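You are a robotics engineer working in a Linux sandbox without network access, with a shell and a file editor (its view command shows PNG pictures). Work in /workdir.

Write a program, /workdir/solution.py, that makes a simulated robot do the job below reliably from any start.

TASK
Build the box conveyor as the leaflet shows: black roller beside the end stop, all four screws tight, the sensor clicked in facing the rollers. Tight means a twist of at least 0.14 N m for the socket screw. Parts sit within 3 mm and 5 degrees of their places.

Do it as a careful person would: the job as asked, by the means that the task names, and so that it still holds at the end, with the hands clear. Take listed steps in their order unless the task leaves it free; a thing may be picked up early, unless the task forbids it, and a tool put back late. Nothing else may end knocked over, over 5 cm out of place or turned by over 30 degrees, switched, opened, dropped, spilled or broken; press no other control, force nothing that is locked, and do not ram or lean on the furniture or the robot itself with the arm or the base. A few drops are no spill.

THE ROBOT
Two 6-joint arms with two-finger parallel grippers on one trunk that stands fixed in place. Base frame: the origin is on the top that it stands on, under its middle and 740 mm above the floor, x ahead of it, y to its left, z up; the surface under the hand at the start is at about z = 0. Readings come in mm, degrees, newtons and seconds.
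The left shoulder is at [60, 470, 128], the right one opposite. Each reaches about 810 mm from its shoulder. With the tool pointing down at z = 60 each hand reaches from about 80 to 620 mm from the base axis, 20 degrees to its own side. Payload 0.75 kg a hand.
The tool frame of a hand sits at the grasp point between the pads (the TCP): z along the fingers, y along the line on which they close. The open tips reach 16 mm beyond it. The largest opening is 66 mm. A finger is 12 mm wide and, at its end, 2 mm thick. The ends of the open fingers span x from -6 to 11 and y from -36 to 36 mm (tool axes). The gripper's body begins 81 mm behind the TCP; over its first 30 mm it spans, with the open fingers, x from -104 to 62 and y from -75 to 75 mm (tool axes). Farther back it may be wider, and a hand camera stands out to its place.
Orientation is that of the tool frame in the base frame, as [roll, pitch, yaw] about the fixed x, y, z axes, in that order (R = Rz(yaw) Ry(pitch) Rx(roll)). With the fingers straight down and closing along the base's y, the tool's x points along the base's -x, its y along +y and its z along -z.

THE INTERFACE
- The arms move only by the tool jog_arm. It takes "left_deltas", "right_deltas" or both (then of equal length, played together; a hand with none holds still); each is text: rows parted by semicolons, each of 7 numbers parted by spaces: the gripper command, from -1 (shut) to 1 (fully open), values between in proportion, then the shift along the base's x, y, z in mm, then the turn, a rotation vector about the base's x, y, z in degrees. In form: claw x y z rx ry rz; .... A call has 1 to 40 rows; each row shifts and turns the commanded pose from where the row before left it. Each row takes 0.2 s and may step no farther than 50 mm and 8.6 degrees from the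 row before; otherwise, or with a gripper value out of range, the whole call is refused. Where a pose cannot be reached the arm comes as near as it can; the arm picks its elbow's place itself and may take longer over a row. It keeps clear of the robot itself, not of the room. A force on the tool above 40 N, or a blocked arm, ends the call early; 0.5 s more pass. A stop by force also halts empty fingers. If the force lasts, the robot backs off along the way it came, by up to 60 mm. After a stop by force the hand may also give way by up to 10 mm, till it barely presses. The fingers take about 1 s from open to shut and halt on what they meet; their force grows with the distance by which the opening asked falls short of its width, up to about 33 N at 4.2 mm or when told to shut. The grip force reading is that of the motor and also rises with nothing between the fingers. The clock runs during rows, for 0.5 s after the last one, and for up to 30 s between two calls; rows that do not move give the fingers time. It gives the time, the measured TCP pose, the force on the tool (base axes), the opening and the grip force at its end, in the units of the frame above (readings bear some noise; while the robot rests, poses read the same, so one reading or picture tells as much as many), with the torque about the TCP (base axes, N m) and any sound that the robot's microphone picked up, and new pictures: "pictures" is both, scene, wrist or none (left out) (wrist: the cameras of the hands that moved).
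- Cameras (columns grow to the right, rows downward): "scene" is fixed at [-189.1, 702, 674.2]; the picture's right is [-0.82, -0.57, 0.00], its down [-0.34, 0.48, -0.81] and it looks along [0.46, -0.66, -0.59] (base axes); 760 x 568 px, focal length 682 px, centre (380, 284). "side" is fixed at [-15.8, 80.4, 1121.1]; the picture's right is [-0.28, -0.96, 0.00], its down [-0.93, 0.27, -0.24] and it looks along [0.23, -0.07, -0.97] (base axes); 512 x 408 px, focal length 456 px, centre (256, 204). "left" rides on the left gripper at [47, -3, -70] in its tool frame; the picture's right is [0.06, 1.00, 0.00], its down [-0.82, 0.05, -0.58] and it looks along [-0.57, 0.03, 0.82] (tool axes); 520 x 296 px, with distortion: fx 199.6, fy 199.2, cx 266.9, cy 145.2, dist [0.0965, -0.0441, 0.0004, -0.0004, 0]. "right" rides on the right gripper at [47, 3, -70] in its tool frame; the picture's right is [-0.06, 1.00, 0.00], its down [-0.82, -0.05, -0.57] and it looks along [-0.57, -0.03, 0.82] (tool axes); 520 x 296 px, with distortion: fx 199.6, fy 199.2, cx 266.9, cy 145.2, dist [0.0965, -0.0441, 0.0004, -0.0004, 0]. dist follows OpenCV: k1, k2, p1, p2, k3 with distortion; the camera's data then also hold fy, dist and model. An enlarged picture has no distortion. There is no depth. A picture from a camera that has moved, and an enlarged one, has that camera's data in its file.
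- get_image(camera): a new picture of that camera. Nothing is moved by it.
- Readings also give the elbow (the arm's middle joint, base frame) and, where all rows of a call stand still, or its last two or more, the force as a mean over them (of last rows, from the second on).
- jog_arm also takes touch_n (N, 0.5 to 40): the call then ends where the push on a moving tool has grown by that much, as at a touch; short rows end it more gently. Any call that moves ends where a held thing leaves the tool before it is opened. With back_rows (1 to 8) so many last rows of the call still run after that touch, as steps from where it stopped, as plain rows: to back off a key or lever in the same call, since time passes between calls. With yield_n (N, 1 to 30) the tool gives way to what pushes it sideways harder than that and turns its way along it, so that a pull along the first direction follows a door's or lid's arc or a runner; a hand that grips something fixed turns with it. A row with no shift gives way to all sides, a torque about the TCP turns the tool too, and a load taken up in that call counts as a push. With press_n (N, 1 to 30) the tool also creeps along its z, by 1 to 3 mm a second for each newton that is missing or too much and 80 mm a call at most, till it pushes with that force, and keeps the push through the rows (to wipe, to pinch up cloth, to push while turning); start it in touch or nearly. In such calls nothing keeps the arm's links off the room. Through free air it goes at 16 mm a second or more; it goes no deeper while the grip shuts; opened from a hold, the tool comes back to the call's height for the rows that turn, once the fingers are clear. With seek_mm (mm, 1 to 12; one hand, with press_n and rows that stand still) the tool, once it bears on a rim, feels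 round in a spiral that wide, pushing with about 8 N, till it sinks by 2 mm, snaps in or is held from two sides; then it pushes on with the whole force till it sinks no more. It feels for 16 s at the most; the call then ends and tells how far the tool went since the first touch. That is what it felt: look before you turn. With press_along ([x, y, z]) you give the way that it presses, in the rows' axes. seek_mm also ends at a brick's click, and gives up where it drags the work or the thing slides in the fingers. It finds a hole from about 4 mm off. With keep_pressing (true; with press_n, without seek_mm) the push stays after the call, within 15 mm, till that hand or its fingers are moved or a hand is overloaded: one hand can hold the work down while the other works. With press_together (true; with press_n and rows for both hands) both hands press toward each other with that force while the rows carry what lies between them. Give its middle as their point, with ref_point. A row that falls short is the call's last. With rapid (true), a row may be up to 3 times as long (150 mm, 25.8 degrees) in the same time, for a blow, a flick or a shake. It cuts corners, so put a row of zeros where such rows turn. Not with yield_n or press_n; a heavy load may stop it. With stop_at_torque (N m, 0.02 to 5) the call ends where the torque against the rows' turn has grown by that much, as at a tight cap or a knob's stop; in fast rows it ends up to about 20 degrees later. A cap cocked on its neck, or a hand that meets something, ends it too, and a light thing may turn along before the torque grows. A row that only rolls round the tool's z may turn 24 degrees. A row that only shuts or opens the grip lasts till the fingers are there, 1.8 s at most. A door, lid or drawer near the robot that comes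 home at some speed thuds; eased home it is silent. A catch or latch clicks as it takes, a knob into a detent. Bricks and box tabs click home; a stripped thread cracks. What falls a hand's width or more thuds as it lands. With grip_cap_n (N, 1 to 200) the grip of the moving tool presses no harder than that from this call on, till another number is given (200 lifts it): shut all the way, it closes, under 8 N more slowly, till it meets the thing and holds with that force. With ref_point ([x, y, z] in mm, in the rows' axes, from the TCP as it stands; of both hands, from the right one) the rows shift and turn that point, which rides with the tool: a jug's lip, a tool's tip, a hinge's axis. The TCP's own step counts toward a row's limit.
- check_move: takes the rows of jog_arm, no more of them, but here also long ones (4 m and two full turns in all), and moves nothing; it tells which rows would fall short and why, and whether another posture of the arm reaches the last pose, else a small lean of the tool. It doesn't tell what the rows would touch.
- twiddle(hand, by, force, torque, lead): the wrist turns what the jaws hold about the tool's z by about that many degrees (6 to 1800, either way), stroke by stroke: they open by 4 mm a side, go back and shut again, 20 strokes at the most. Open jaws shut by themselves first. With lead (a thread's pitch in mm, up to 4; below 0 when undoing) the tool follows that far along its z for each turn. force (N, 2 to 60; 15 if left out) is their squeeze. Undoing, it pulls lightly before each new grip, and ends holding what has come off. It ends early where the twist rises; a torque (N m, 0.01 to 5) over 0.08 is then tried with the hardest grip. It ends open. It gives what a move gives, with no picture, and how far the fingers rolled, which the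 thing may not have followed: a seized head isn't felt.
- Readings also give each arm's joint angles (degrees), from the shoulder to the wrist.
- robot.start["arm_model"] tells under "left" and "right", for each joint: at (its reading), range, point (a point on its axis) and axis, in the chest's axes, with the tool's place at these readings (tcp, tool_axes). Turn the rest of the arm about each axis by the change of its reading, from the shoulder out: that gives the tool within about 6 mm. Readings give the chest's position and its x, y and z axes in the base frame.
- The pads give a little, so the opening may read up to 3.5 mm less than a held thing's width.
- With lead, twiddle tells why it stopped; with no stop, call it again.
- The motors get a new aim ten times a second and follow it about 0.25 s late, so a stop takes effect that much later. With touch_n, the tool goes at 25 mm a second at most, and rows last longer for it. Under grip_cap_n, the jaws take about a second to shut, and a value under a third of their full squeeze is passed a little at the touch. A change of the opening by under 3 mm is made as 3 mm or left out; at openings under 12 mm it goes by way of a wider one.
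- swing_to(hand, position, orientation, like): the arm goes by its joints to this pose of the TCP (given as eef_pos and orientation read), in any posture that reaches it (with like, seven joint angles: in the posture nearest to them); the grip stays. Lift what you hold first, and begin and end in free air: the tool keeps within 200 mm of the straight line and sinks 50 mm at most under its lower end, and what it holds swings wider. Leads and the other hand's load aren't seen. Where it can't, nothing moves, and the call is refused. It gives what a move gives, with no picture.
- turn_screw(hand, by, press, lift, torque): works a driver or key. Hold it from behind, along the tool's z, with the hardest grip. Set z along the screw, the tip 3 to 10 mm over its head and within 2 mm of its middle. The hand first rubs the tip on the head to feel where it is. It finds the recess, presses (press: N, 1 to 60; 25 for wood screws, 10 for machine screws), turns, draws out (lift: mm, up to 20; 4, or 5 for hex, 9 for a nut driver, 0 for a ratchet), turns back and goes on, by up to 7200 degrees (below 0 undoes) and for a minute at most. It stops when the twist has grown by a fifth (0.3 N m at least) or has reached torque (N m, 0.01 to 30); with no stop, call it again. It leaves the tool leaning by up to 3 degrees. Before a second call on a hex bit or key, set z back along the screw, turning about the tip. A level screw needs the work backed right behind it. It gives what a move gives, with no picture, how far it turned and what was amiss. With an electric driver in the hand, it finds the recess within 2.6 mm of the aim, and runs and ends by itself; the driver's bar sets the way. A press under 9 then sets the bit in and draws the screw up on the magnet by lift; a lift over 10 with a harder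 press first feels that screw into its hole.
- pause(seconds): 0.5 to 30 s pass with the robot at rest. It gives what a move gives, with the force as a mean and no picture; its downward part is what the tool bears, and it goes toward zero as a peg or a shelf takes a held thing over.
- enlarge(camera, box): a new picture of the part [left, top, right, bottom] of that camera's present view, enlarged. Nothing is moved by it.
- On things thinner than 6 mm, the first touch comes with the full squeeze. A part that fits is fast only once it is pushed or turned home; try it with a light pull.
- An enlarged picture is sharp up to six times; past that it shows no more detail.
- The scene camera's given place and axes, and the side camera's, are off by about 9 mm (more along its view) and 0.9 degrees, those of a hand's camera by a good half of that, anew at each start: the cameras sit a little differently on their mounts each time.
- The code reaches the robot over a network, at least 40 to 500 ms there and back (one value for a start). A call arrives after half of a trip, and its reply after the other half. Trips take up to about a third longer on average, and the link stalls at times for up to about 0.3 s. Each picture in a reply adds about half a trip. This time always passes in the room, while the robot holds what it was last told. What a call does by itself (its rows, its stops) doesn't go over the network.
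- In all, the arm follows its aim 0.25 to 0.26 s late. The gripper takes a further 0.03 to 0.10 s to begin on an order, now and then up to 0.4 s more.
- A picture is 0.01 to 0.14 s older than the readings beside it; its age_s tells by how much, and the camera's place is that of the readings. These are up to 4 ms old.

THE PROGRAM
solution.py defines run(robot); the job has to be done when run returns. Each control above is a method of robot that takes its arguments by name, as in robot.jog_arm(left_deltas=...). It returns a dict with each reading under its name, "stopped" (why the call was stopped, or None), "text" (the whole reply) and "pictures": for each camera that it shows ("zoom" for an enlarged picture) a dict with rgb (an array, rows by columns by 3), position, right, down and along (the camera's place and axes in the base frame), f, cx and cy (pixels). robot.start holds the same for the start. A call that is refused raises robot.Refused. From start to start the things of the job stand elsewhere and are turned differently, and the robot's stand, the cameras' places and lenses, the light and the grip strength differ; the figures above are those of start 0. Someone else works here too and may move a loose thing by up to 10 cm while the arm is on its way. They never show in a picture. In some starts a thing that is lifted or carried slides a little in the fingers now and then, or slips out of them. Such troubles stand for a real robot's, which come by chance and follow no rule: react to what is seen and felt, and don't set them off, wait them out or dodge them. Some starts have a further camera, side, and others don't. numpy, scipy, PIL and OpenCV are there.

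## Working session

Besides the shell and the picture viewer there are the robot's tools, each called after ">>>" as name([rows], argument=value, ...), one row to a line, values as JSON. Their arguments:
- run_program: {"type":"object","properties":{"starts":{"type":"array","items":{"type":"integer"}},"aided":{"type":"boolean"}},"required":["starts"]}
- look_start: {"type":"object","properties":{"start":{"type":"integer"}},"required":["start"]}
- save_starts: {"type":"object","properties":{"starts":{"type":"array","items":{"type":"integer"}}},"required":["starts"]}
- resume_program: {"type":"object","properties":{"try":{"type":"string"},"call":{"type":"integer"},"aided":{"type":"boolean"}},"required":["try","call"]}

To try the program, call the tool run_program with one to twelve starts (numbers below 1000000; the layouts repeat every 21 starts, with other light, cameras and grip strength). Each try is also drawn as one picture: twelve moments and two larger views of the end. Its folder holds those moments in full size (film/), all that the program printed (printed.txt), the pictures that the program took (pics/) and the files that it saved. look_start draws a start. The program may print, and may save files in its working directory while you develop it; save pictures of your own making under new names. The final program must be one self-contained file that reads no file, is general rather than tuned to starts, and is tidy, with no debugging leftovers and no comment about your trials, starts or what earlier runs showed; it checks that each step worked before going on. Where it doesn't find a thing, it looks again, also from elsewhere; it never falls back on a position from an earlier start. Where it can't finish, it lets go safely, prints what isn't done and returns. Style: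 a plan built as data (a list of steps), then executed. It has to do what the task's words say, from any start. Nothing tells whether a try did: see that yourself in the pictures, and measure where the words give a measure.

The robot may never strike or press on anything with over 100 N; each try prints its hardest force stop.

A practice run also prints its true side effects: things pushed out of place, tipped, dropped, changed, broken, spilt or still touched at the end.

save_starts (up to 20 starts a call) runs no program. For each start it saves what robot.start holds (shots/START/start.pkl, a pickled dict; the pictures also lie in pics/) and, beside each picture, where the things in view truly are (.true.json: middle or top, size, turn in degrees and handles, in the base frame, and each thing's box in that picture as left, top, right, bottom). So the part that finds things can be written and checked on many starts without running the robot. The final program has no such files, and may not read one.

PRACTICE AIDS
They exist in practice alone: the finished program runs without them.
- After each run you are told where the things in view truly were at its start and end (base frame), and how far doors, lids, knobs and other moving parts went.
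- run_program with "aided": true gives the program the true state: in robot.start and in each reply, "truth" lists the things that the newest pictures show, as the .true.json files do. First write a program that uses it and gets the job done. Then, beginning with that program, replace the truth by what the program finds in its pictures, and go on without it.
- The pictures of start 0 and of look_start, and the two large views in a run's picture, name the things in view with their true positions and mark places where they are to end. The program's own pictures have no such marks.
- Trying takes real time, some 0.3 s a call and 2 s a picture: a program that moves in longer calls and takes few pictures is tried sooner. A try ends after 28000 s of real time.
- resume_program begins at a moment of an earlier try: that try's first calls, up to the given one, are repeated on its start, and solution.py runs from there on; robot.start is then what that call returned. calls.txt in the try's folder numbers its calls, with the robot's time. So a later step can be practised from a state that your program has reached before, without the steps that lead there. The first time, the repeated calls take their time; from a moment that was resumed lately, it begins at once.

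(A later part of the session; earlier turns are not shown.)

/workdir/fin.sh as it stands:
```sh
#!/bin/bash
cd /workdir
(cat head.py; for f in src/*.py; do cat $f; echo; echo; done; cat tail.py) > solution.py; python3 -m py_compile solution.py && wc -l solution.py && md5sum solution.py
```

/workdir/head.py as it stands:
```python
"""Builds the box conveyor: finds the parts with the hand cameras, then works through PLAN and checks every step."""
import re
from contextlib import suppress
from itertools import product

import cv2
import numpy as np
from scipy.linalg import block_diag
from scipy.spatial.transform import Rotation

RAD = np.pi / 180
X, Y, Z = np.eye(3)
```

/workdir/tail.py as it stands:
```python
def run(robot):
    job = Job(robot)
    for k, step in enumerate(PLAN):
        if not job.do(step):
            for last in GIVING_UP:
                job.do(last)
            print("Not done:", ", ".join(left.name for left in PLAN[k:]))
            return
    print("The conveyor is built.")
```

```bash
cd /workdir && cat src/f_parts.py
```

```text
# ---------------------------------------------------------------- the kit
# The frame's x runs towards the end stop, its y towards the sensor socket; its origin lies between the four screws.

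WALL_TOP, END_WALL_TOP, SOCKET_TOP, FLOOR = 50.0, 39.8, 55.8, 5.8
SLOTS = np.arange(-150.0, 151.0, 50.0)
RAIL_LINE, SCREW_AT, PIN_AT = 68.9, 125.0, 75.0
SOCKET, END_WALL = (25.0, 98.0), 190.1
LENS, ALONG_X = np.array([0, -13.4, 10]), turn(y=90)


def frame_wall(shape, side):
    """One of the two long walls: notches for the axles, pins and screw holes for a rail."""
    inner, back, outer = side * np.array([53.9, 61.85, 82.05])
    first, last, top, low, bevel = -177.8, 199.9, WALL_TOP, WALL_TOP - 14, WALL_TOP - 2
    shape.box((first, last), (inner, outer), (0, low), weight=0).box((first, last), (back, outer), (0, top), weight=0)
    shape.edge((first, outer, top), (last, outer, top), Z, side * Y)
    shape.edge((first, outer, 0), (last, outer, 0), -Z, side * Y, weight=0.2)
    shape.edge((first, inner, FLOOR), (180.2, inner, FLOOR), Z, -side * Y, weight=0.2)
    shape.edge((first, inner, FLOOR), (first, inner, top), -X, -side * Y, weight=0.5)
    for x, normal in ((first, -X), (last, X)):
        shape.edge((x, outer, top), (x, inner, top), Z, normal)
        shape.edge((x, outer, 0), (x, outer, top), normal, side * Y, weight=0.5)
    for a, b in zip(np.r_[first, SLOTS + 6.2], np.r_[SLOTS - 6.2, last]):
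        shape.box((a, b), (inner, back), (0, top), weight=0)
        shape.box((max(a - 1.8, first), min(b + 1.8, last)), (inner, back), (0, bevel), weight=0)
        shape.edge((a, inner, top), (b, inner, top), Z, -side * Y)
    for x in SLOTS:
        for k in (1, -1):
            slope = unit((-k, 0, 1))
            shape.edge((x + k * 6.2, inner, top), (x + k * 6.2, back, top), Z, slope)
            shape.edge((x + k * 4.4, inner, bevel), (x + k * 4.4, back, bevel), slope, -k * X)
            shape.edge((x + k * 4.4, inner, bevel), (x + k * 4.4, inner, low), -side * Y, -k * X)
        shape.edge((x - 4.4, inner, low), (x + 4.4, inner, low), Z, -side * Y)
        shape.edge((x - 6.2, back, top), (x + 6.2, back, top), Z, -side * Y)
    for k in (1, -1):
        shape.ring((k * SCREW_AT, side * RAIL_LINE, top), 4.2).ring((k * SCREW_AT, side * 30, 7.5), 4, weight=0.5)
        shape.cylinder(2.85, top, top + 8.3, 12, T=shift(k * PIN_AT, side * RAIL_LINE), creases=False)


def frame_shape():
    shape = Shape(0.05)
    for side in (1, -1):
        frame_wall(shape, side)
        shape.cylinder(3.75, END_WALL_TOP, END_WALL_TOP + 17, 12, T=shift(END_WALL, side * 30), creases=False)
        x = END_WALL + side * 9.85
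        shape.edge((x, -53.9, END_WALL_TOP), (x, 53.9, END_WALL_TOP), Z, side * X)
    shape.box((180.25, 199.9), (-53.9, 53.9), (0, END_WALL_TOP), weight=0).box((-177.8, 199.9), (-54, 54), (0, FLOOR), weight=0)
    shape.edge((-177.8, -53.9, FLOOR), (-177.8, 53.9, FLOOR), Z, -X, weight=0.5)
    shape.box((-18, 18), (-15.9, 15.9), (WALL_TOP - 14, SOCKET_TOP), T=shift(*SOCKET))
    mouth = np.c_[np.add(rectangle((-12.4, 12.4), (-10.9, 10.9)), SOCKET), np.full(4, SOCKET_TOP)]
    for a, b in zip(mouth, np.roll(mouth, -1, 0)):
        shape.edge(a, b, Z, Z)
    return shape


def frame_kind(seated=()):
    """The frame with the parts of these steps on it."""
    bulk = Shape().box((-178, 200), (54, 82), (0, WALL_TOP)).box((-178, 200), (-54, -82), (0, WALL_TOP))
    bulk.box((180, 200), (-54, 54), (0, END_WALL_TOP)).box((-178, 200), (-54, 54), (0, FLOOR))
    bulk.box((-18, 18), (-16, 16), (WALL_TOP - 14, SOCKET_TOP), T=shift(*SOCKET))
    for k, side in product((1, -1), (1, -1)):
        bulk.box((-3, 3), (-3, 3), (0, WALL_TOP + 8.5), T=shift(k * PIN_AT, side * RAIL_LINE))
    bulk.box((-4, 4), (-34, 34), (0, END_WALL_TOP + 17), T=shift(END_WALL))
    shape = frame_shape()
    for step in seated:
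        bulk.join(step.kind.bulk, step.seat)
        if step.kind.length > 60:
            shape.join(step.kind.shape, step.seat, step.kind not in ROLLERS)
    return Kind("frame", shape, "plain", [], (40, 40, 0.2, 0.05, 0.05, 10), bulk=bulk)


def finger_shape(gap):
    shape = Shape()
    for side in (1, -1):
        base, root, tip = (side * (gap / 2 + np.array(ys)) for ys in ((3.5, 25), (3.4, 18.6), (0.35, 2.0)))
        shape.prism(rectangle((-16, 18.1), root), -31, 16, upper=rectangle((-2.6, 7.5), tip), creases=False)
        shape.prism(rectangle((-27, 29), base), -48, -31, upper=rectangle((-18, 20), root), weight=0)
        shape.box((-27, 29), base, (-80, -48), weight=0)
    return shape


def roller_shape(fuzz):
    shape = Shape(fuzz).cylinder(13.9, -51.6, 51.6, T=ALONG_X, creases=False)
    return shape.cylinder(3.8, 51, 61, 12, T=ALONG_X, weight=2).cylinder(3.8, -61, -51, 12, T=ALONG_X, weight=2)


def bar_shape(length, width, height, holes):
    shape = Shape().box((-length / 2, length / 2), (-width / 2, width / 2), (-height / 2, height / 2), 2.5)
    for (x, radius), k, face in product(holes, (1, -1), (Z, -Z)):
        shape.ring(k * x * X + face * height / 2, radius, face, 2.5)
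    return shape


def sensor_shape():
    shape = Shape().box((-11.9, 11.9), (-9.85, 9.85), (-19.8, 19.8), 1.5).cylinder(6.7, 9.85, 12.7, 16, T=shift(z=10) @ turn(x=90), creases=False, weight=2)
    return shape.ring(LENS, 4.3, -Y)


def rest_shape(length):
    shape, ends = Shape(), (-length / 2, length / 2)
    return shape.box(ends, (-68, 68), (0, 6)).box(ends, (54, 64.4), (6, 27), weight=0.5).box(ends, (-54, -64.4), (6, 27), weight=0.5)


def holder_shape(berth):
    """The screw holder with the driver that stands in it, and a berth round the driver's handle."""
    shape = Shape().box((-98, 98), (-34, 34), (0, 6)).box((-98, 53), (-18, 18), (6, 16), weight=0.5)
    shape.box((53, 98), (-18, 18), (6, 42), weight=0.5).cylinder(3, 42, 60, 8, T=shift(77.5), weight=0)
    return shape.cylinder(14.3 + berth, 60, 126 + berth, 12, T=shift(77.5), creases=False, weight=0.5)


class Kind:
    """A kind of thing: its shape, its colour, the poses in which it may lie and how far these may be off."""

    def __init__(self, name, shape, layer, rests, sway, count=1, bulk=None, symmetry=180):
        self.name, self.shape, self.layer, self.rests, self.count = name, shape, layer, rests, count
        self.bulk, self.cover, self.symmetry = bulk or shape, spread(*sway), symmetry
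        corners = np.vstack([c for _, c in self.bulk.solids])
        low, high = corners.min(0), corners.max(0)
        self.length, along = (high - low).max(), np.eye(3)[(high - low).argmax()]
        self.radius = np.sort(high - low)[1] / 2
        self.spine = (low + high) / 2 + np.outer(np.linspace(-1, 1, 3 + int(self.length / 20)), along) * (self.length / 2 - 0.6 * self.radius)
        self.holds, self.turns, self.skews = [], [np.eye(4)], []

    def lowest(self, T):
        return min(corners[:, 2].min() for _, corners in self.shape.placed(T))

    def flat(self, T):
        """The nearest pose in which it lies flat on the table."""
        options = []
        for rest, turned in product(self.rests, self.turns):
            axis = np.cross((T @ turned)[:3, :3] @ rest[2, :3], Z)
            if (T @ turned)[2, :3] @ rest[2, :3] > 0:
                options.append((np.linalg.norm(axis), pose(T[:3, 3], rot(axis / RAD) @ T[:3, :3])))
        level = min(options, key=lambda option: option[0], default=(0, T))[1]
        return raised(level, -self.lowest(level))

    def lookalikes(self, T):
        """The poses that have about the same footprint as this one."""
        if self.name == "sensor":
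            flips = [T @ turn(y=over) @ turn(z=roll) for over in (0, 180) for roll in (0, 90, 180, 270)]
            return [T] + [self.flat(each) if abs(self.lowest(T)) < 5 else each for each in flips[1:]]
        angles = {"screw holder": (0, 180), "roller rest": (0, 90), "screw": (0, 180)}.get(self.name, (0,))
        slips = (0,) + (10, -10) * int(self.length > 130) + (SCREW_AT - PIN_AT, PIN_AT - SCREW_AT) * (self.name == "rail")
        rolled = [raised(T @ turn(x=90), self.lowest(T) - self.lowest(T @ turn(x=90)))] * (self.name in ("rail", "end stop"))
        return [pose(T[:3, 3], rot(angle * Z) @ T[:3, :3]) @ shift(slip) for angle in angles for slip in slips] + rolled


FLAT = (6, 6, 1.5, 0.4, 0.4, 3)
LEAFLET = Kind("leaflet", Shape().box((-206, 206), (0, 2), (0, 300), T=turn(x=-28)), "plain", [], (25, 15, 2, 0.5, 0.5, 4),
               bulk=Shape().prism([(0, 0), (170, 0), (170, 270), (143, 270)], -208, 208, T=pose(axes=np.c_[Y, Z, X])))
HOLDER = Kind("screw holder", holder_shape(0), "wood", [np.eye(4)], FLAT, bulk=holder_shape(6), symmetry=360)
ROLLER_RESTS = tuple(Kind("roller rest", rest_shape(length), "wood", [np.eye(4)], FLAT) for length in (188, 140))
RAIL_REST = Kind("rail rest", Shape().box((-92, 92), (-8.5, 8.5), (0, 4)).box((92, 108), (-46, 46), (0, 12))
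                 .box((-108, -92), (-46, 46), (0, 12)), "wood", [np.eye(4)], FLAT)
STEEL_ROLLER = Kind("steel roller", roller_shape(1.0), "grey", [shift(z=19)], (4, 4, 2, 0.01, 3, 4), 6)
BLACK_ROLLER = Kind("black roller", roller_shape(0.25), "black", [shift(z=19)], (4, 4, 3, 0.01, 3, 4))
RAIL = Kind("rail", bar_shape(340, 26, 14, ((PIN_AT, 3.2), (SCREW_AT, 4.5))), "blue", [shift(z=14), shift(z=13) @ turn(x=90)],
            (8, 6, 6, 6, 2, 3), 2)
END_STOP = Kind("end stop", bar_shape(100, 20, 32, ((30, 4.2),)), "yellow", [shift(z=16), shift(z=10) @ turn(x=90), shift(z=50) @ turn(y=90)],
                (6, 6, 3, 3, 3, 6))
SENSOR = Kind("sensor", sensor_shape(), "orange", [shift(z=12.5) @ turn(x=82), shift(z=20), shift(z=10) @ turn(x=-90),
                                                   shift(z=12) @ turn(y=90), shift(z=12) @ turn(y=-90), shift(z=20) @ turn(x=180)],
              (4, 4, 4, 4, 6, 5), bulk=Shape().box((-12, 12), (-13, 13), (-20, 20)))
SCREW = Kind("screw", Shape(0.07).cylinder(6.45, 6, 13.85, 16, creases=False).cylinder(3.7, -12.9, 6, 12, creases=False).ring(13.85 * Z, 3.4),
             "speck", [shift(z=5.5) @ turn(x=81), shift(z=18)], (4, 3, 3, 8, 12, 0.01), 4, symmetry=360)
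LARGE = (RAIL, STEEL_ROLLER, BLACK_ROLLER, END_STOP, SENSOR, HOLDER, RAIL_REST, *ROLLER_RESTS)
ROLLERS = (STEEL_ROLLER, BLACK_ROLLER)
PARTS = (STEEL_ROLLER, BLACK_ROLLER, RAIL, SCREW, END_STOP, SENSOR)


def fitting(kind, above, entry, play, *ends):
    """How a part goes in: the heights over its seat where it is clear of the frame and where it enters,
    how far it may seem off when it is home, and the regions to look at."""
    kind.above, kind.entry, kind.play = above, entry, play
    kind.ends = [np.array(list(product(*ranges)), float) for ranges in ends]


for roller in ROLLERS:
    fitting(roller, 24, 13.8, 5.0, ((42, 70), (-16, 16), (8, 30)), ((-42, -70), (-16, 16), (8, 30)))
fitting(RAIL, 8.5, 8.3, 3.0, ((60, 135), (-16, 16), (-7, 20)), ((-60, -135), (-16, 16), (-7, 20)))
fitting(SCREW, 14, 14, 3.5, ((-12, 12), (-12, 12), (0, 40)))
fitting(END_STOP, 17, 17, 3.0, ((20, 55), (-14, 14), (-16, 30)), ((-20, -55), (-14, 14), (-16, 30)))
fitting(SENSOR, 9, 8.8, 3.3, ((-18, 18), (-16, 16), (-5, 36)))
```

```bash
cd /workdir && ./fin.sh && rm -rf src_bak_054 && cp -r src src_bak_054
```

```text
2208 solution.py
4f31bd3d3e2e8c132476c6126d2bc14a  solution.py
```

>>> run_program(starts=[147,148,150,151,153,154,155,156])

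```text
start 147: the program ran to its end; ended at 1763 s after 1357 calls; force stops 0; side effects: none; picture: runs/054_start147/film.png
truly, at the start (base frame, mm): steel roller middle [296.0, 390.0, 14.0], turned 140.0 degrees; steel roller middle [126.0, 277.0, 22.0], turned -57.0 degrees; steel roller middle [152.0, 236.0, 22.0], turned -57.0 degrees; steel roller middle [178.0, 196.0, 22.0], turned -57.0 degrees; steel roller middle [430.0, 322.0, 18.0], turned -44.0 degrees; steel roller middle [426.0, 233.0, 22.0], turned -91.0 degrees; brake roller middle [426.0, 185.0, 22.0], turned -91.0 degrees; guide rail middle [253.0, -51.0, 13.0], turned -86.0 degrees; guide rail middle [423.0, -235.0, 17.0], turned 97.0 degrees; end stop middle [352.0, -367.0, 16.0], turned -165.0 degrees; socket screw middle [107.0, -245.0, 5.0], turned -143.0 degrees; socket screw middle [242.0, -274.0, 5.0], turned -145.0 degrees; socket screw middle [258.0, -453.0, 18.0], turned -94.0 degrees; socket screw middle [255.0, -491.0, 18.0], turned -94.0 degrees; box sensor middle [395.0, -466.0, 11.0], turned -73.0 degrees; rail rest middle [414.0, -91.0, 6.0], turned -93.0 degrees
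truly, at the end (base frame, mm): steel roller middle [254.0, -115.0, 40.0], turned -90.0 degrees; steel roller middle [253.0, -65.0, 40.0], turned -90.0 degrees; steel roller middle [254.0, 35.0, 40.0], turned 90.0 degrees; steel roller middle [253.0, 85.0, 40.0], turned 90.0 degrees; steel roller middle [254.0, -165.0, 40.0], turned -90.0 degrees; steel roller middle [253.0, -15.0, 40.0], turned 90.0 degrees; brake roller middle [253.0, -215.0, 40.0], turned 90.0 degrees; guide rail middle [322.0, -65.0, 57.0], turned 90.0 degrees; guide rail middle [184.0, -65.0, 57.0], turned -90.0 degrees; end stop middle [253.0, -255.0, 56.0], turned -90.0 degrees; socket screw middle [184.0, -190.0, 58.0], turned 70.0 degrees; socket screw middle [184.0, 60.0, 58.0], turned -127.0 degrees; socket screw middle [322.0, -190.0, 58.0], turned -77.0 degrees; socket screw middle [322.0, 60.0, 58.0], turned 5.0 degrees; box sensor middle [349.0, -90.0, 66.0], turned -90.0 degrees; hex driver middle [252.0, -533.0, 65.0], turned -94.0 degrees
seat steel roller 1: the steel roller is not where it was
seat steel roller 3: the left arm was stopped: stopped in row 6 (left hand): the held thing left the tool; the commanded pose is now the measured one
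The conveyor is built.

start 148: the program ran to its end; ended at 1684 s after 1381 calls; force stops 1, the hardest at 40 N; side effects: none; picture: runs/054_start148/film.png
truly, at the start (base frame, mm): steel roller middle [323.0, 443.0, 17.0], turned 148.0 degrees; steel roller middle [280.0, 334.0, 22.0], turned -90.0 degrees; steel roller middle [280.0, 286.0, 22.0], turned -90.0 degrees; steel roller middle [285.0, 193.0, 20.0], turned 155.0 degrees; steel roller middle [475.0, 322.0, 22.0], turned -87.0 degrees; steel roller middle [478.0, 274.0, 22.0], turned -87.0 degrees; brake roller middle [481.0, 226.0, 22.0], turned -87.0 degrees; guide rail middle [442.0, -11.0, 19.0], turned -82.0 degrees; guide rail middle [501.0, -3.0, 19.0], turned -82.0 degrees; end stop middle [492.0, -327.0, 16.0], turned -88.0 degrees; socket screw middle [128.0, -182.0, 18.0], turned -57.0 degrees; socket screw middle [149.0, -214.0, 18.0], turned -57.0 degrees; socket screw middle [170.0, -246.0, 18.0], turned -57.0 degrees; socket screw middle [258.0, -409.0, 5.0], turned -92.0 degrees; box sensor middle [346.0, -405.0, 11.0], turned 22.0 degrees; roller rest middle [280.0, 310.0, 14.0], turned -90.0 degrees
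truly, at the end (base frame, mm): steel roller middle [304.0, -65.0, 40.0], turned 90.0 degrees; steel roller middle [304.0, 135.0, 40.0], turned 90.0 degrees; steel roller middle [304.0, 85.0, 40.0], turned -90.0 degrees; steel roller middle [304.0, -115.0, 40.0], turned 90.0 degrees; steel roller middle [303.0, -15.0, 40.0], turned -90.0 degrees; steel roller middle [304.0, 35.0, 40.0], turned 90.0 degrees; brake roller middle [304.0, -165.0, 40.0], turned -90.0 degrees; guide rail middle [234.0, -15.0, 57.0], turned -90.0 degrees; guide rail middle [372.0, -15.0, 57.0], turned -90.0 degrees; end stop middle [303.0, -205.0, 56.0], turned -90.0 degrees; socket screw middle [234.0, -140.0, 58.0], turned -97.0 degrees; socket screw middle [372.0, -140.0, 58.0], turned 6.0 degrees; socket screw middle [372.0, 110.0, 58.0], turned -31.0 degrees; socket screw middle [234.0, 110.0, 58.0], turned 177.0 degrees; box sensor middle [399.0, -40.0, 66.0], turned -90.0 degrees; roller rest middle [478.0, 273.0, 14.0], turned -87.0 degrees
set screw 2: the fingers missed the screw
click in the sensor: the right arm was stopped: stopped in row 3 (right hand): the force on the tool passed its limit at 40 N (the readings are from after the stop); the commanded pose is now the measured one
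The conveyor is built.

start 150: the program ran to its end; ended at 1507 s after 1256 calls; force stops 0; side effects: none; picture: runs/054_start150/film.png
truly, at the start (base frame, mm): steel roller middle [334.0, 479.0, 14.0], turned -100.0 degrees; steel roller middle [203.0, 305.0, 22.0], turned -86.0 degrees; steel roller middle [206.0, 258.0, 22.0], turned -86.0 degrees; steel roller middle [210.0, 210.0, 22.0], turned -86.0 degrees; steel roller middle [530.0, 378.0, 18.0], turned -65.0 degrees; steel roller middle [510.0, 298.0, 22.0], turned -101.0 degrees; brake roller middle [470.0, 188.0, 14.0], turned -91.0 degrees; guide rail middle [432.0, -15.0, 15.0], turned 99.0 degrees; guide rail middle [526.0, -20.0, 19.0], turned -90.0 degrees; end stop middle [504.0, -275.0, 16.0], turned -83.0 degrees; socket screw middle [425.0, -259.0, 5.0], turned 20.0 degrees; socket screw middle [368.0, -248.0, 5.0], turned 12.0 degrees; socket screw middle [235.0, -339.0, 18.0], turned -92.0 degrees; socket screw middle [234.0, -377.0, 18.0], turned -92.0 degrees; box sensor middle [375.0, -309.0, 11.0], turned 70.0 degrees; roller rest middle [205.0, 282.0, 14.0], turned -86.0 degrees
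truly, at the end (base frame, mm): steel roller middle [303.0, -65.0, 40.0], turned -90.0 degrees; steel roller middle [303.0, 135.0, 40.0], turned -90.0 degrees; steel roller middle [303.0, 85.0, 40.0], turned 90.0 degrees; steel roller middle [303.0, 35.0, 40.0], turned -90.0 degrees; steel roller middle [302.0, -115.0, 40.0], turned -90.0 degrees; steel roller middle [303.0, -15.0, 40.0], turned -90.0 degrees; brake roller middle [304.0, -165.0, 40.0], turned -90.0 degrees; guide rail middle [234.0, -15.0, 57.0], turned 90.0 degrees; guide rail middle [372.0, -15.0, 57.0], turned -90.0 degrees; end stop middle [303.0, -205.0, 56.0], turned -90.0 degrees; socket screw middle [372.0, 110.0, 58.0], turned -120.0 degrees; socket screw middle [234.0, 110.0, 58.0], turned -175.0 degrees; socket screw middle [372.0, -140.0, 58.0], turned -75.0 degrees; socket screw middle [234.0, -140.0, 58.0], turned -40.0 degrees; box sensor middle [399.0, -40.0, 66.0], turned -90.0 degrees; hex driver middle [232.0, -420.0, 65.0], turned -92.0 degrees
seat steel roller 2: the steel roller is not where it was
The conveyor is built.

start 151: the program ran to its end; ended at 1467 s after 1236 calls; force stops 0; side effects: none; picture: runs/054_start151/film.png
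truly, at the start (base frame, mm): steel roller middle [241.0, 489.0, 14.0], turned 166.0 degrees; steel roller middle [276.0, 327.0, 22.0], turned -87.0 degrees; steel roller middle [278.0, 279.0, 22.0], turned -87.0 degrees; steel roller middle [280.0, 231.0, 22.0], turned -87.0 degrees; steel roller middle [479.0, 348.0, 22.0], turned -73.0 degrees; steel roller middle [493.0, 302.0, 22.0], turned -73.0 degrees; brake roller middle [507.0, 257.0, 22.0], turned -73.0 degrees; guide rail middle [451.0, -6.0, 19.0], turned -101.0 degrees; guide rail middle [504.0, -8.0, 19.0], turned -102.0 degrees; end stop middle [408.0, -284.0, 16.0], turned 3.0 degrees; socket screw middle [303.0, -247.0, 5.0], turned 133.0 degrees; socket screw middle [365.0, -303.0, 10.0], turned -52.0 degrees; socket screw middle [316.0, -378.0, 18.0], turned -99.0 degrees; socket screw middle [310.0, -416.0, 18.0], turned -99.0 degrees; box sensor middle [473.0, -339.0, 11.0], turned -131.0 degrees; roller rest middle [277.0, 303.0, 14.0], turned -87.0 degrees
truly, at the end (base frame, mm): steel roller middle [303.0, -115.0, 40.0], turned -90.0 degrees; steel roller middle [302.0, -15.0, 40.0], turned -90.0 degrees; steel roller middle [304.0, 35.0, 40.0], turned 90.0 degrees; steel roller middle [302.0, -65.0, 40.0], turned -90.0 degrees; steel roller middle [304.0, 85.0, 40.0], turned -90.0 degrees; steel roller middle [304.0, 135.0, 40.0], turned -90.0 degrees; brake roller middle [304.0, -165.0, 40.0], turned -90.0 degrees; guide rail middle [372.0, -15.0, 57.0], turned -90.0 degrees; guide rail middle [234.0, -15.0, 57.0], turned -90.0 degrees; end stop middle [303.0, -205.0, 56.0], turned 90.0 degrees; socket screw middle [234.0, -140.0, 58.0], turned -160.0 degrees; socket screw middle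 [234.0, 110.0, 58.0], turned 163.0 degrees; socket screw middle [372.0, -140.0, 58.0], turned 24.0 degrees; socket screw middle [372.0, 110.0, 58.0], turned -51.0 degrees; box sensor middle [399.0, -40.0, 66.0], turned -90.0 degrees; hex driver middle [303.0, -457.0, 65.0], turned -99.0 degrees
The conveyor is built.

start 153: the program ran to its end; ended at 1378 s after 775 calls; force stops 0; side effects: none; picture: runs/054_start153/film.png
truly, at the start (base frame, mm): steel roller middle [220.0, 376.0, 17.0], turned 140.0 degrees; steel roller middle [179.0, 274.0, 22.0], turned -86.0 degrees; steel roller middle [182.0, 226.0, 22.0], turned -86.0 degrees; steel roller middle [186.0, 179.0, 22.0], turned -86.0 degrees; steel roller middle [446.0, 285.0, 22.0], turned -99.0 degrees; steel roller middle [439.0, 238.0, 22.0], turned -99.0 degrees; brake roller middle [432.0, 190.0, 22.0], turned -99.0 degrees; guide rail middle [407.0, -30.0, 19.0], turned -96.0 degrees; guide rail middle [466.0, -36.0, 19.0], turned -96.0 degrees; end stop middle [341.0, -329.0, 16.0], turned -78.0 degrees; socket screw middle [235.0, -338.0, 10.0], turned 76.0 degrees; socket screw middle [215.0, -441.0, 18.0], turned -80.0 degrees; socket screw middle [222.0, -478.0, 18.0], turned -80.0 degrees; box sensor middle [418.0, -455.0, 11.0], turned -21.0 degrees; rail rest middle [436.0, -33.0, 6.0], turned -96.0 degrees; roller rest middle [439.0, 238.0, 14.0], turned -99.0 degrees
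truly, at the end (base frame, mm): steel roller middle [253.0, -115.0, 40.0], turned -90.0 degrees; steel roller middle [253.0, -15.0, 40.0], turned -90.0 degrees; steel roller middle [253.0, -65.0, 40.0], turned -90.0 degrees; steel roller middle [254.0, -165.0, 40.0], turned -90.0 degrees; steel roller middle [253.0, 35.0, 40.0], turned -90.0 degrees; steel roller middle [253.0, 85.0, 40.0], turned -90.0 degrees; brake roller middle [254.0, -215.0, 40.0], turned -90.0 degrees; guide rail middle [322.0, -65.0, 57.0], turned -90.0 degrees; guide rail middle [497.0, -43.0, 13.0], turned -96.0 degrees; end stop middle [341.0, -329.0, 16.0], turned -78.0 degrees; socket screw middle [235.0, -338.0, 10.0], turned 76.0 degrees; socket screw middle [215.0, -441.0, 18.0], turned -80.0 degrees; socket screw middle [222.0, -478.0, 18.0], turned -80.0 degrees; box sensor middle [418.0, -455.0, 11.0], turned -21.0 degrees; hex driver middle [229.0, -520.0, 65.0], turned -80.0 degrees; roller rest middle [439.0, 238.0, 14.0], turned -99.0 degrees
seat rail 2: the fingers missed the rail
seat rail 2: the rail is not where it was
seat rail 2: the fingers missed the rail
seat rail 2: the rail is not where it was
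seat rail 2: the rail is not where it was
seat rail 2: the rail is not where it was
Not done: seat rail 2, set screw 1, tighten screw 1, set screw 2, tighten screw 2, set screw 3, tighten screw 3, set screw 4, tighten screw 4, seat the end stop, set the sensor, click in the sensor, take the hands away

start 154: the program ran to its end; ended at 1509 s after 1331 calls; force stops 0; side effects: none; picture: runs/054_start154/film.png
truly, at the start (base frame, mm): steel roller middle [355.0, 462.0, 14.0], turned 16.0 degrees; steel roller middle [225.0, 355.0, 22.0], turned -106.0 degrees; steel roller middle [211.0, 309.0, 22.0], turned -106.0 degrees; steel roller middle [198.0, 263.0, 22.0], turned -106.0 degrees; steel roller middle [417.0, 341.0, 22.0], turned -91.0 degrees; steel roller middle [416.0, 293.0, 22.0], turned -91.0 degrees; brake roller middle [429.0, 225.0, 20.0], turned 60.0 degrees; guide rail middle [181.0, 31.0, 7.0], turned 80.0 degrees; guide rail middle [521.0, -32.0, 19.0], turned -90.0 degrees; end stop middle [405.0, -281.0, 16.0], turned -129.0 degrees; socket screw middle [170.0, -229.0, 18.0], turned -81.0 degrees; socket screw middle [176.0, -266.0, 18.0], turned -81.0 degrees; socket screw middle [182.0, -304.0, 18.0], turned -81.0 degrees; socket screw middle [323.0, -483.0, 5.0], turned 60.0 degrees; box sensor middle [400.0, -359.0, 11.0], turned 122.0 degrees; roller rest middle [416.0, 293.0, 14.0], turned -91.0 degrees
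truly, at the end (base frame, mm): steel roller middle [302.0, -115.0, 40.0], turned 90.0 degrees; steel roller middle [303.0, 35.0, 40.0], turned 90.0 degrees; steel roller middle [302.0, -15.0, 40.0], turned -90.0 degrees; steel roller middle [304.0, -65.0, 40.0], turned 90.0 degrees; steel roller middle [302.0, 85.0, 40.0], turned -90.0 degrees; steel roller middle [303.0, 135.0, 40.0], turned -90.0 degrees; brake roller middle [304.0, -165.0, 40.0], turned -90.0 degrees; guide rail middle [372.0, -15.0, 57.0], turned -90.0 degrees; guide rail middle [234.0, -15.0, 57.0], turned -90.0 degrees; end stop middle [303.0, -205.0, 56.0], turned 90.0 degrees; socket screw middle [372.0, -140.0, 58.0], turned -13.0 degrees; socket screw middle [372.0, 110.0, 58.0], turned 147.0 degrees; socket screw middle [234.0, -140.0, 58.0], turned 149.0 degrees; socket screw middle [234.0, 110.0, 58.0], turned -162.0 degrees; box sensor middle [399.0, -40.0, 66.0], turned -90.0 degrees; roller rest middle [416.0, 293.0, 14.0], turned -92.0 degrees
seat steel roller 2: the left arm was stopped: stopped in row 6 (left hand): the held thing left the tool; the commanded pose is now the measured one
seat steel roller 2: the left arm was stopped: stopped in row 6 (left hand): the held thing left the tool; the commanded pose is now the measured one
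The conveyor is built.

start 155: the program ran to its end; ended at 1708 s after 1326 calls; force stops 0; side effects: none; picture: runs/054_start155/film.png
truly, at the start (base frame, mm): steel roller middle [299.0, 509.0, 14.0], turned -70.0 degrees; steel roller middle [267.0, 362.0, 22.0], turned -112.0 degrees; steel roller middle [249.0, 318.0, 22.0], turned -112.0 degrees; steel roller middle [231.0, 273.0, 22.0], turned -112.0 degrees; steel roller middle [466.0, 417.0, 18.0], turned -129.0 degrees; steel roller middle [509.0, 339.0, 22.0], turned -73.0 degrees; brake roller middle [523.0, 293.0, 22.0], turned -73.0 degrees; guide rail middle [435.0, 64.0, 19.0], turned -91.0 degrees; guide rail middle [495.0, 62.0, 19.0], turned -91.0 degrees; end stop middle [414.0, -254.0, 16.0], turned -70.0 degrees; socket screw middle [211.0, -222.0, 18.0], turned -95.0 degrees; socket screw middle [207.0, -260.0, 18.0], turned -95.0 degrees; socket screw middle [258.0, -458.0, 5.0], turned 140.0 degrees; box sensor middle [492.0, -324.0, 11.0], turned -74.0 degrees; roller rest middle [258.0, 340.0, 14.0], turned -112.0 degrees; rail rest middle [465.0, 63.0, 6.0], turned -91.0 degrees
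truly, at the end (base frame, mm): steel roller middle [303.0, -65.0, 40.0], turned 90.0 degrees; steel roller middle [304.0, 35.0, 40.0], turned -90.0 degrees; steel roller middle [303.0, 135.0, 40.0], turned -90.0 degrees; steel roller middle [304.0, 85.0, 40.0], turned -90.0 degrees; steel roller middle [303.0, -15.0, 40.0], turned -90.0 degrees; steel roller middle [303.0, 185.0, 40.0], turned -90.0 degrees; brake roller middle [303.0, -115.0, 40.0], turned -90.0 degrees; guide rail middle [234.0, 35.0, 57.0], turned 90.0 degrees; guide rail middle [372.0, 35.0, 57.0], turned -90.0 degrees; end stop middle [303.0, -155.0, 56.0], turned 90.0 degrees; socket screw middle [372.0, -90.0, 58.0], turned -31.0 degrees; socket screw middle [372.0, 160.0, 58.0], turned -40.0 degrees; socket screw middle [234.0, 160.0, 58.0], turned -101.0 degrees; socket screw middle [234.0, -90.0, 58.0], turned 138.0 degrees; box sensor middle [399.0, 10.0, 66.0], turned -90.0 degrees; roller rest middle [509.0, 340.0, 14.0], turned -73.0 degrees
seat steel roller 2: the steel roller is not where it was
The conveyor is built.

start 156: the program ran to its end; ended at 1725 s after 1369 calls; force stops 0; side effects: none; picture: runs/054_start156/film.png
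truly, at the start (base frame, mm): steel roller middle [309.0, 492.0, 14.0], turned -109.0 degrees; steel roller middle [275.0, 327.0, 22.0], turned -104.0 degrees; steel roller middle [263.0, 280.0, 22.0], turned -104.0 degrees; steel roller middle [252.0, 234.0, 22.0], turned -104.0 degrees; steel roller middle [518.0, 341.0, 22.0], turned -120.0 degrees; steel roller middle [494.0, 300.0, 22.0], turned -120.0 degrees; brake roller middle [471.0, 258.0, 22.0], turned -120.0 degrees; guide rail middle [331.0, 8.0, 16.0], turned 86.0 degrees; guide rail middle [498.0, -58.0, 19.0], turned 101.0 degrees; end stop middle [427.0, -296.0, 16.0], turned -137.0 degrees; socket screw middle [272.0, -328.0, 18.0], turned -91.0 degrees; socket screw middle [151.0, -152.0, 5.0], turned -94.0 degrees; socket screw middle [271.0, -404.0, 18.0], turned -91.0 degrees; socket screw middle [214.0, -376.0, 5.0], turned 52.0 degrees; box sensor middle [573.0, -336.0, 11.0], turned 110.0 degrees; roller rest middle [269.0, 304.0, 14.0], turned -104.0 degrees
truly, at the end (base frame, mm): steel roller middle [302.0, -115.0, 40.0], turned -90.0 degrees; steel roller middle [304.0, -65.0, 40.0], turned -90.0 degrees; steel roller middle [303.0, 135.0, 40.0], turned 90.0 degrees; steel roller middle [303.0, 85.0, 40.0], turned -90.0 degrees; steel roller middle [303.0, -15.0, 40.0], turned -90.0 degrees; steel roller middle [303.0, 35.0, 40.0], turned -90.0 degrees; brake roller middle [304.0, -165.0, 40.0], turned 90.0 degrees; guide rail middle [372.0, -15.0, 57.0], turned -90.0 degrees; guide rail middle [234.0, -15.0, 57.0], turned 90.0 degrees; end stop middle [303.0, -205.0, 56.0], turned 90.0 degrees; socket screw middle [372.0, -140.0, 58.0], turned 130.0 degrees; socket screw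 middle [234.0, -140.0, 58.0], turned -86.0 degrees; socket screw middle [372.0, 110.0, 58.0], turned -35.0 degrees; socket screw middle [234.0, 110.0, 58.0], turned -124.0 degrees; box sensor middle [399.0, -40.0, 66.0], turned -90.0 degrees; hex driver middle [270.0, -484.0, 65.0], turned -91.0 degrees
seat the end stop: the end stop is not where it was
seat the end stop: the end stop is not where it was
The conveyor is built.
```

```bash
cd /workdir; ls runs/054_start153 runs/054_start153/pics | head -20; ls runs/054_start153/pics | wc -l; wc -l runs/054_start153/calls.txt; cut -c1-170 runs/054_start153/calls.txt | sed -n '470,560p'; cat fpics.py
```

```text
runs/054_start153:
calls.txt
film
film.png
pics
printed.txt
solution.py

runs/054_start153/pics:
000_left.json
000_left.png
000_right.json
000_right.png
000_scene.json
000_scene.png
000_side.json
000_side.png
005_zoom.json
005_zoom.png
006_zoom.json
468
775 runs/054_start153/calls.txt
470 704.9 s jog_arm
471 705.9 s jog_arm
472 708.0 s jog_arm
473 710.2 s jog_arm
474 711.8 s jog_arm
475 713.6 s jog_arm
476 718.9 s jog_arm
477 719.0 s enlarge
478 720.7 s jog_arm
479 729.3 s jog_arm
480 732.3 s jog_arm
481 732.4 s enlarge
482 735.3 s jog_arm
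483 743.2 s jog_arm
484 744.6 s jog_arm
485 745.4 s jog_arm
486 746.2 s jog_arm
487 747.2 s jog_arm
488 749.2 s jog_arm
489 751.4 s jog_arm
490 753.0 s jog_arm
491 754.8 s jog_arm
492 758.0 s jog_arm
493 758.2 s enlarge
494 759.9 s jog_arm
495 763.7 s jog_arm
496 763.8 s enlarge
497 766.8 s jog_arm
498 772.2 s jog_arm
499 773.6 s jog_arm
500 774.6 s jog_arm
501 776.4 s jog_arm
502 778.7 s jog_arm
503 780.3 s jog_arm
504 782.1 s jog_arm
505 786.3 s jog_arm
506 786.5 s enlarge
507 788.1 s jog_arm
508 790.9 s jog_arm
509 791.0 s enlarge
510 794.0 s jog_arm
511 797.6 s jog_arm
512 799.1 s jog_arm
513 800.2 s jog_arm
514 802.0 s jog_arm
515 804.7 s jog_arm
516 806.3 s jog_arm
517 808.1 s jog_arm
518 811.1 s jog_arm
519 811.3 s enlarge
520 813.0 s jog_arm
521 819.5 s jog_arm
522 819.6 s enlarge
523 822.0 s jog_arm
524 828.6 s jog_arm
525 833.2 s jog_arm
526 834.7 s jog_arm
527 835.7 s jog_arm
528 836.5 s jog_arm
529 837.8 s jog_arm
530 839.6 s jog_arm
531 842.0 s jog_arm
532 843.6 s jog_arm
533 844.7 s jog_arm
534 849.1 s jog_arm
535 855.7 s jog_arm
536 855.8 s enlarge
537 857.4 s jog_arm
538 862.6 s jog_arm
539 862.7 s enlarge
540 862.9 s enlarge
541 866.3 s jog_arm
542 875.0 s jog_arm
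543 878.2 s jog_arm
544 879.6 s jog_arm
545 880.7 s jog_arm
546 881.7 s jog_arm
547 882.6 s jog_arm
548 884.4 s jog_arm
549 887.2 s jog_arm
550 888.6 s jog_arm
551 890.5 s jog_arm
552 899.1 s jog_arm
553 899.2 s enlarge
554 899.4 s enlarge
555 901.3 s jog_arm
556 903.1 s jog_arm
557 903.2 s enlarge
558 903.4 s enlarge
559 906.0 s jog_arm
560 910.2 s jog_arm
# fpics.py RUN START first last : montage of a final run's pictures
import glob,json,cv2,numpy as np,re,sys
run,st,a0,a1=map(int,sys.argv[1:5])
fs=sorted((int(re.findall(r'(\d+)_zoom',f)[0]),f) for f in glob.glob('/workdir/runs/%03d_start%d/pics/*_zoom.png'%(run,st)))
ims=[];last=None
for n,f in fs:
    if not a0<=n<=a1: continue
    j=json.load(open(f[:-4]+'.json')); p=np.array(j['position'])
    if len(sys.argv)>5 and last is not None and np.linalg.norm(p-last)<1.5: continue
    last=p; a=cv2.imread(f)
    s=min(320/a.shape[1],190/a.shape[0]); a=cv2.resize(a,None,fx=s,fy=s); a=np.pad(a,((0,190-a.shape[0]),(0,320-a.shape[1]),(0,0)))
    ims.append(cv2.putText(a.copy(),'%d  %.0f %.0f %.0f'%(n,*p),(4,16),0,.5,(0,0,255),1))
ims=ims[:30]
while len(ims)%5: ims.append(ims[0]*0)
cv2.imwrite('/workdir/o.png',np.vstack([np.hstack(ims[k:k+5]) for k in range(0,len(ims),5)]))
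```

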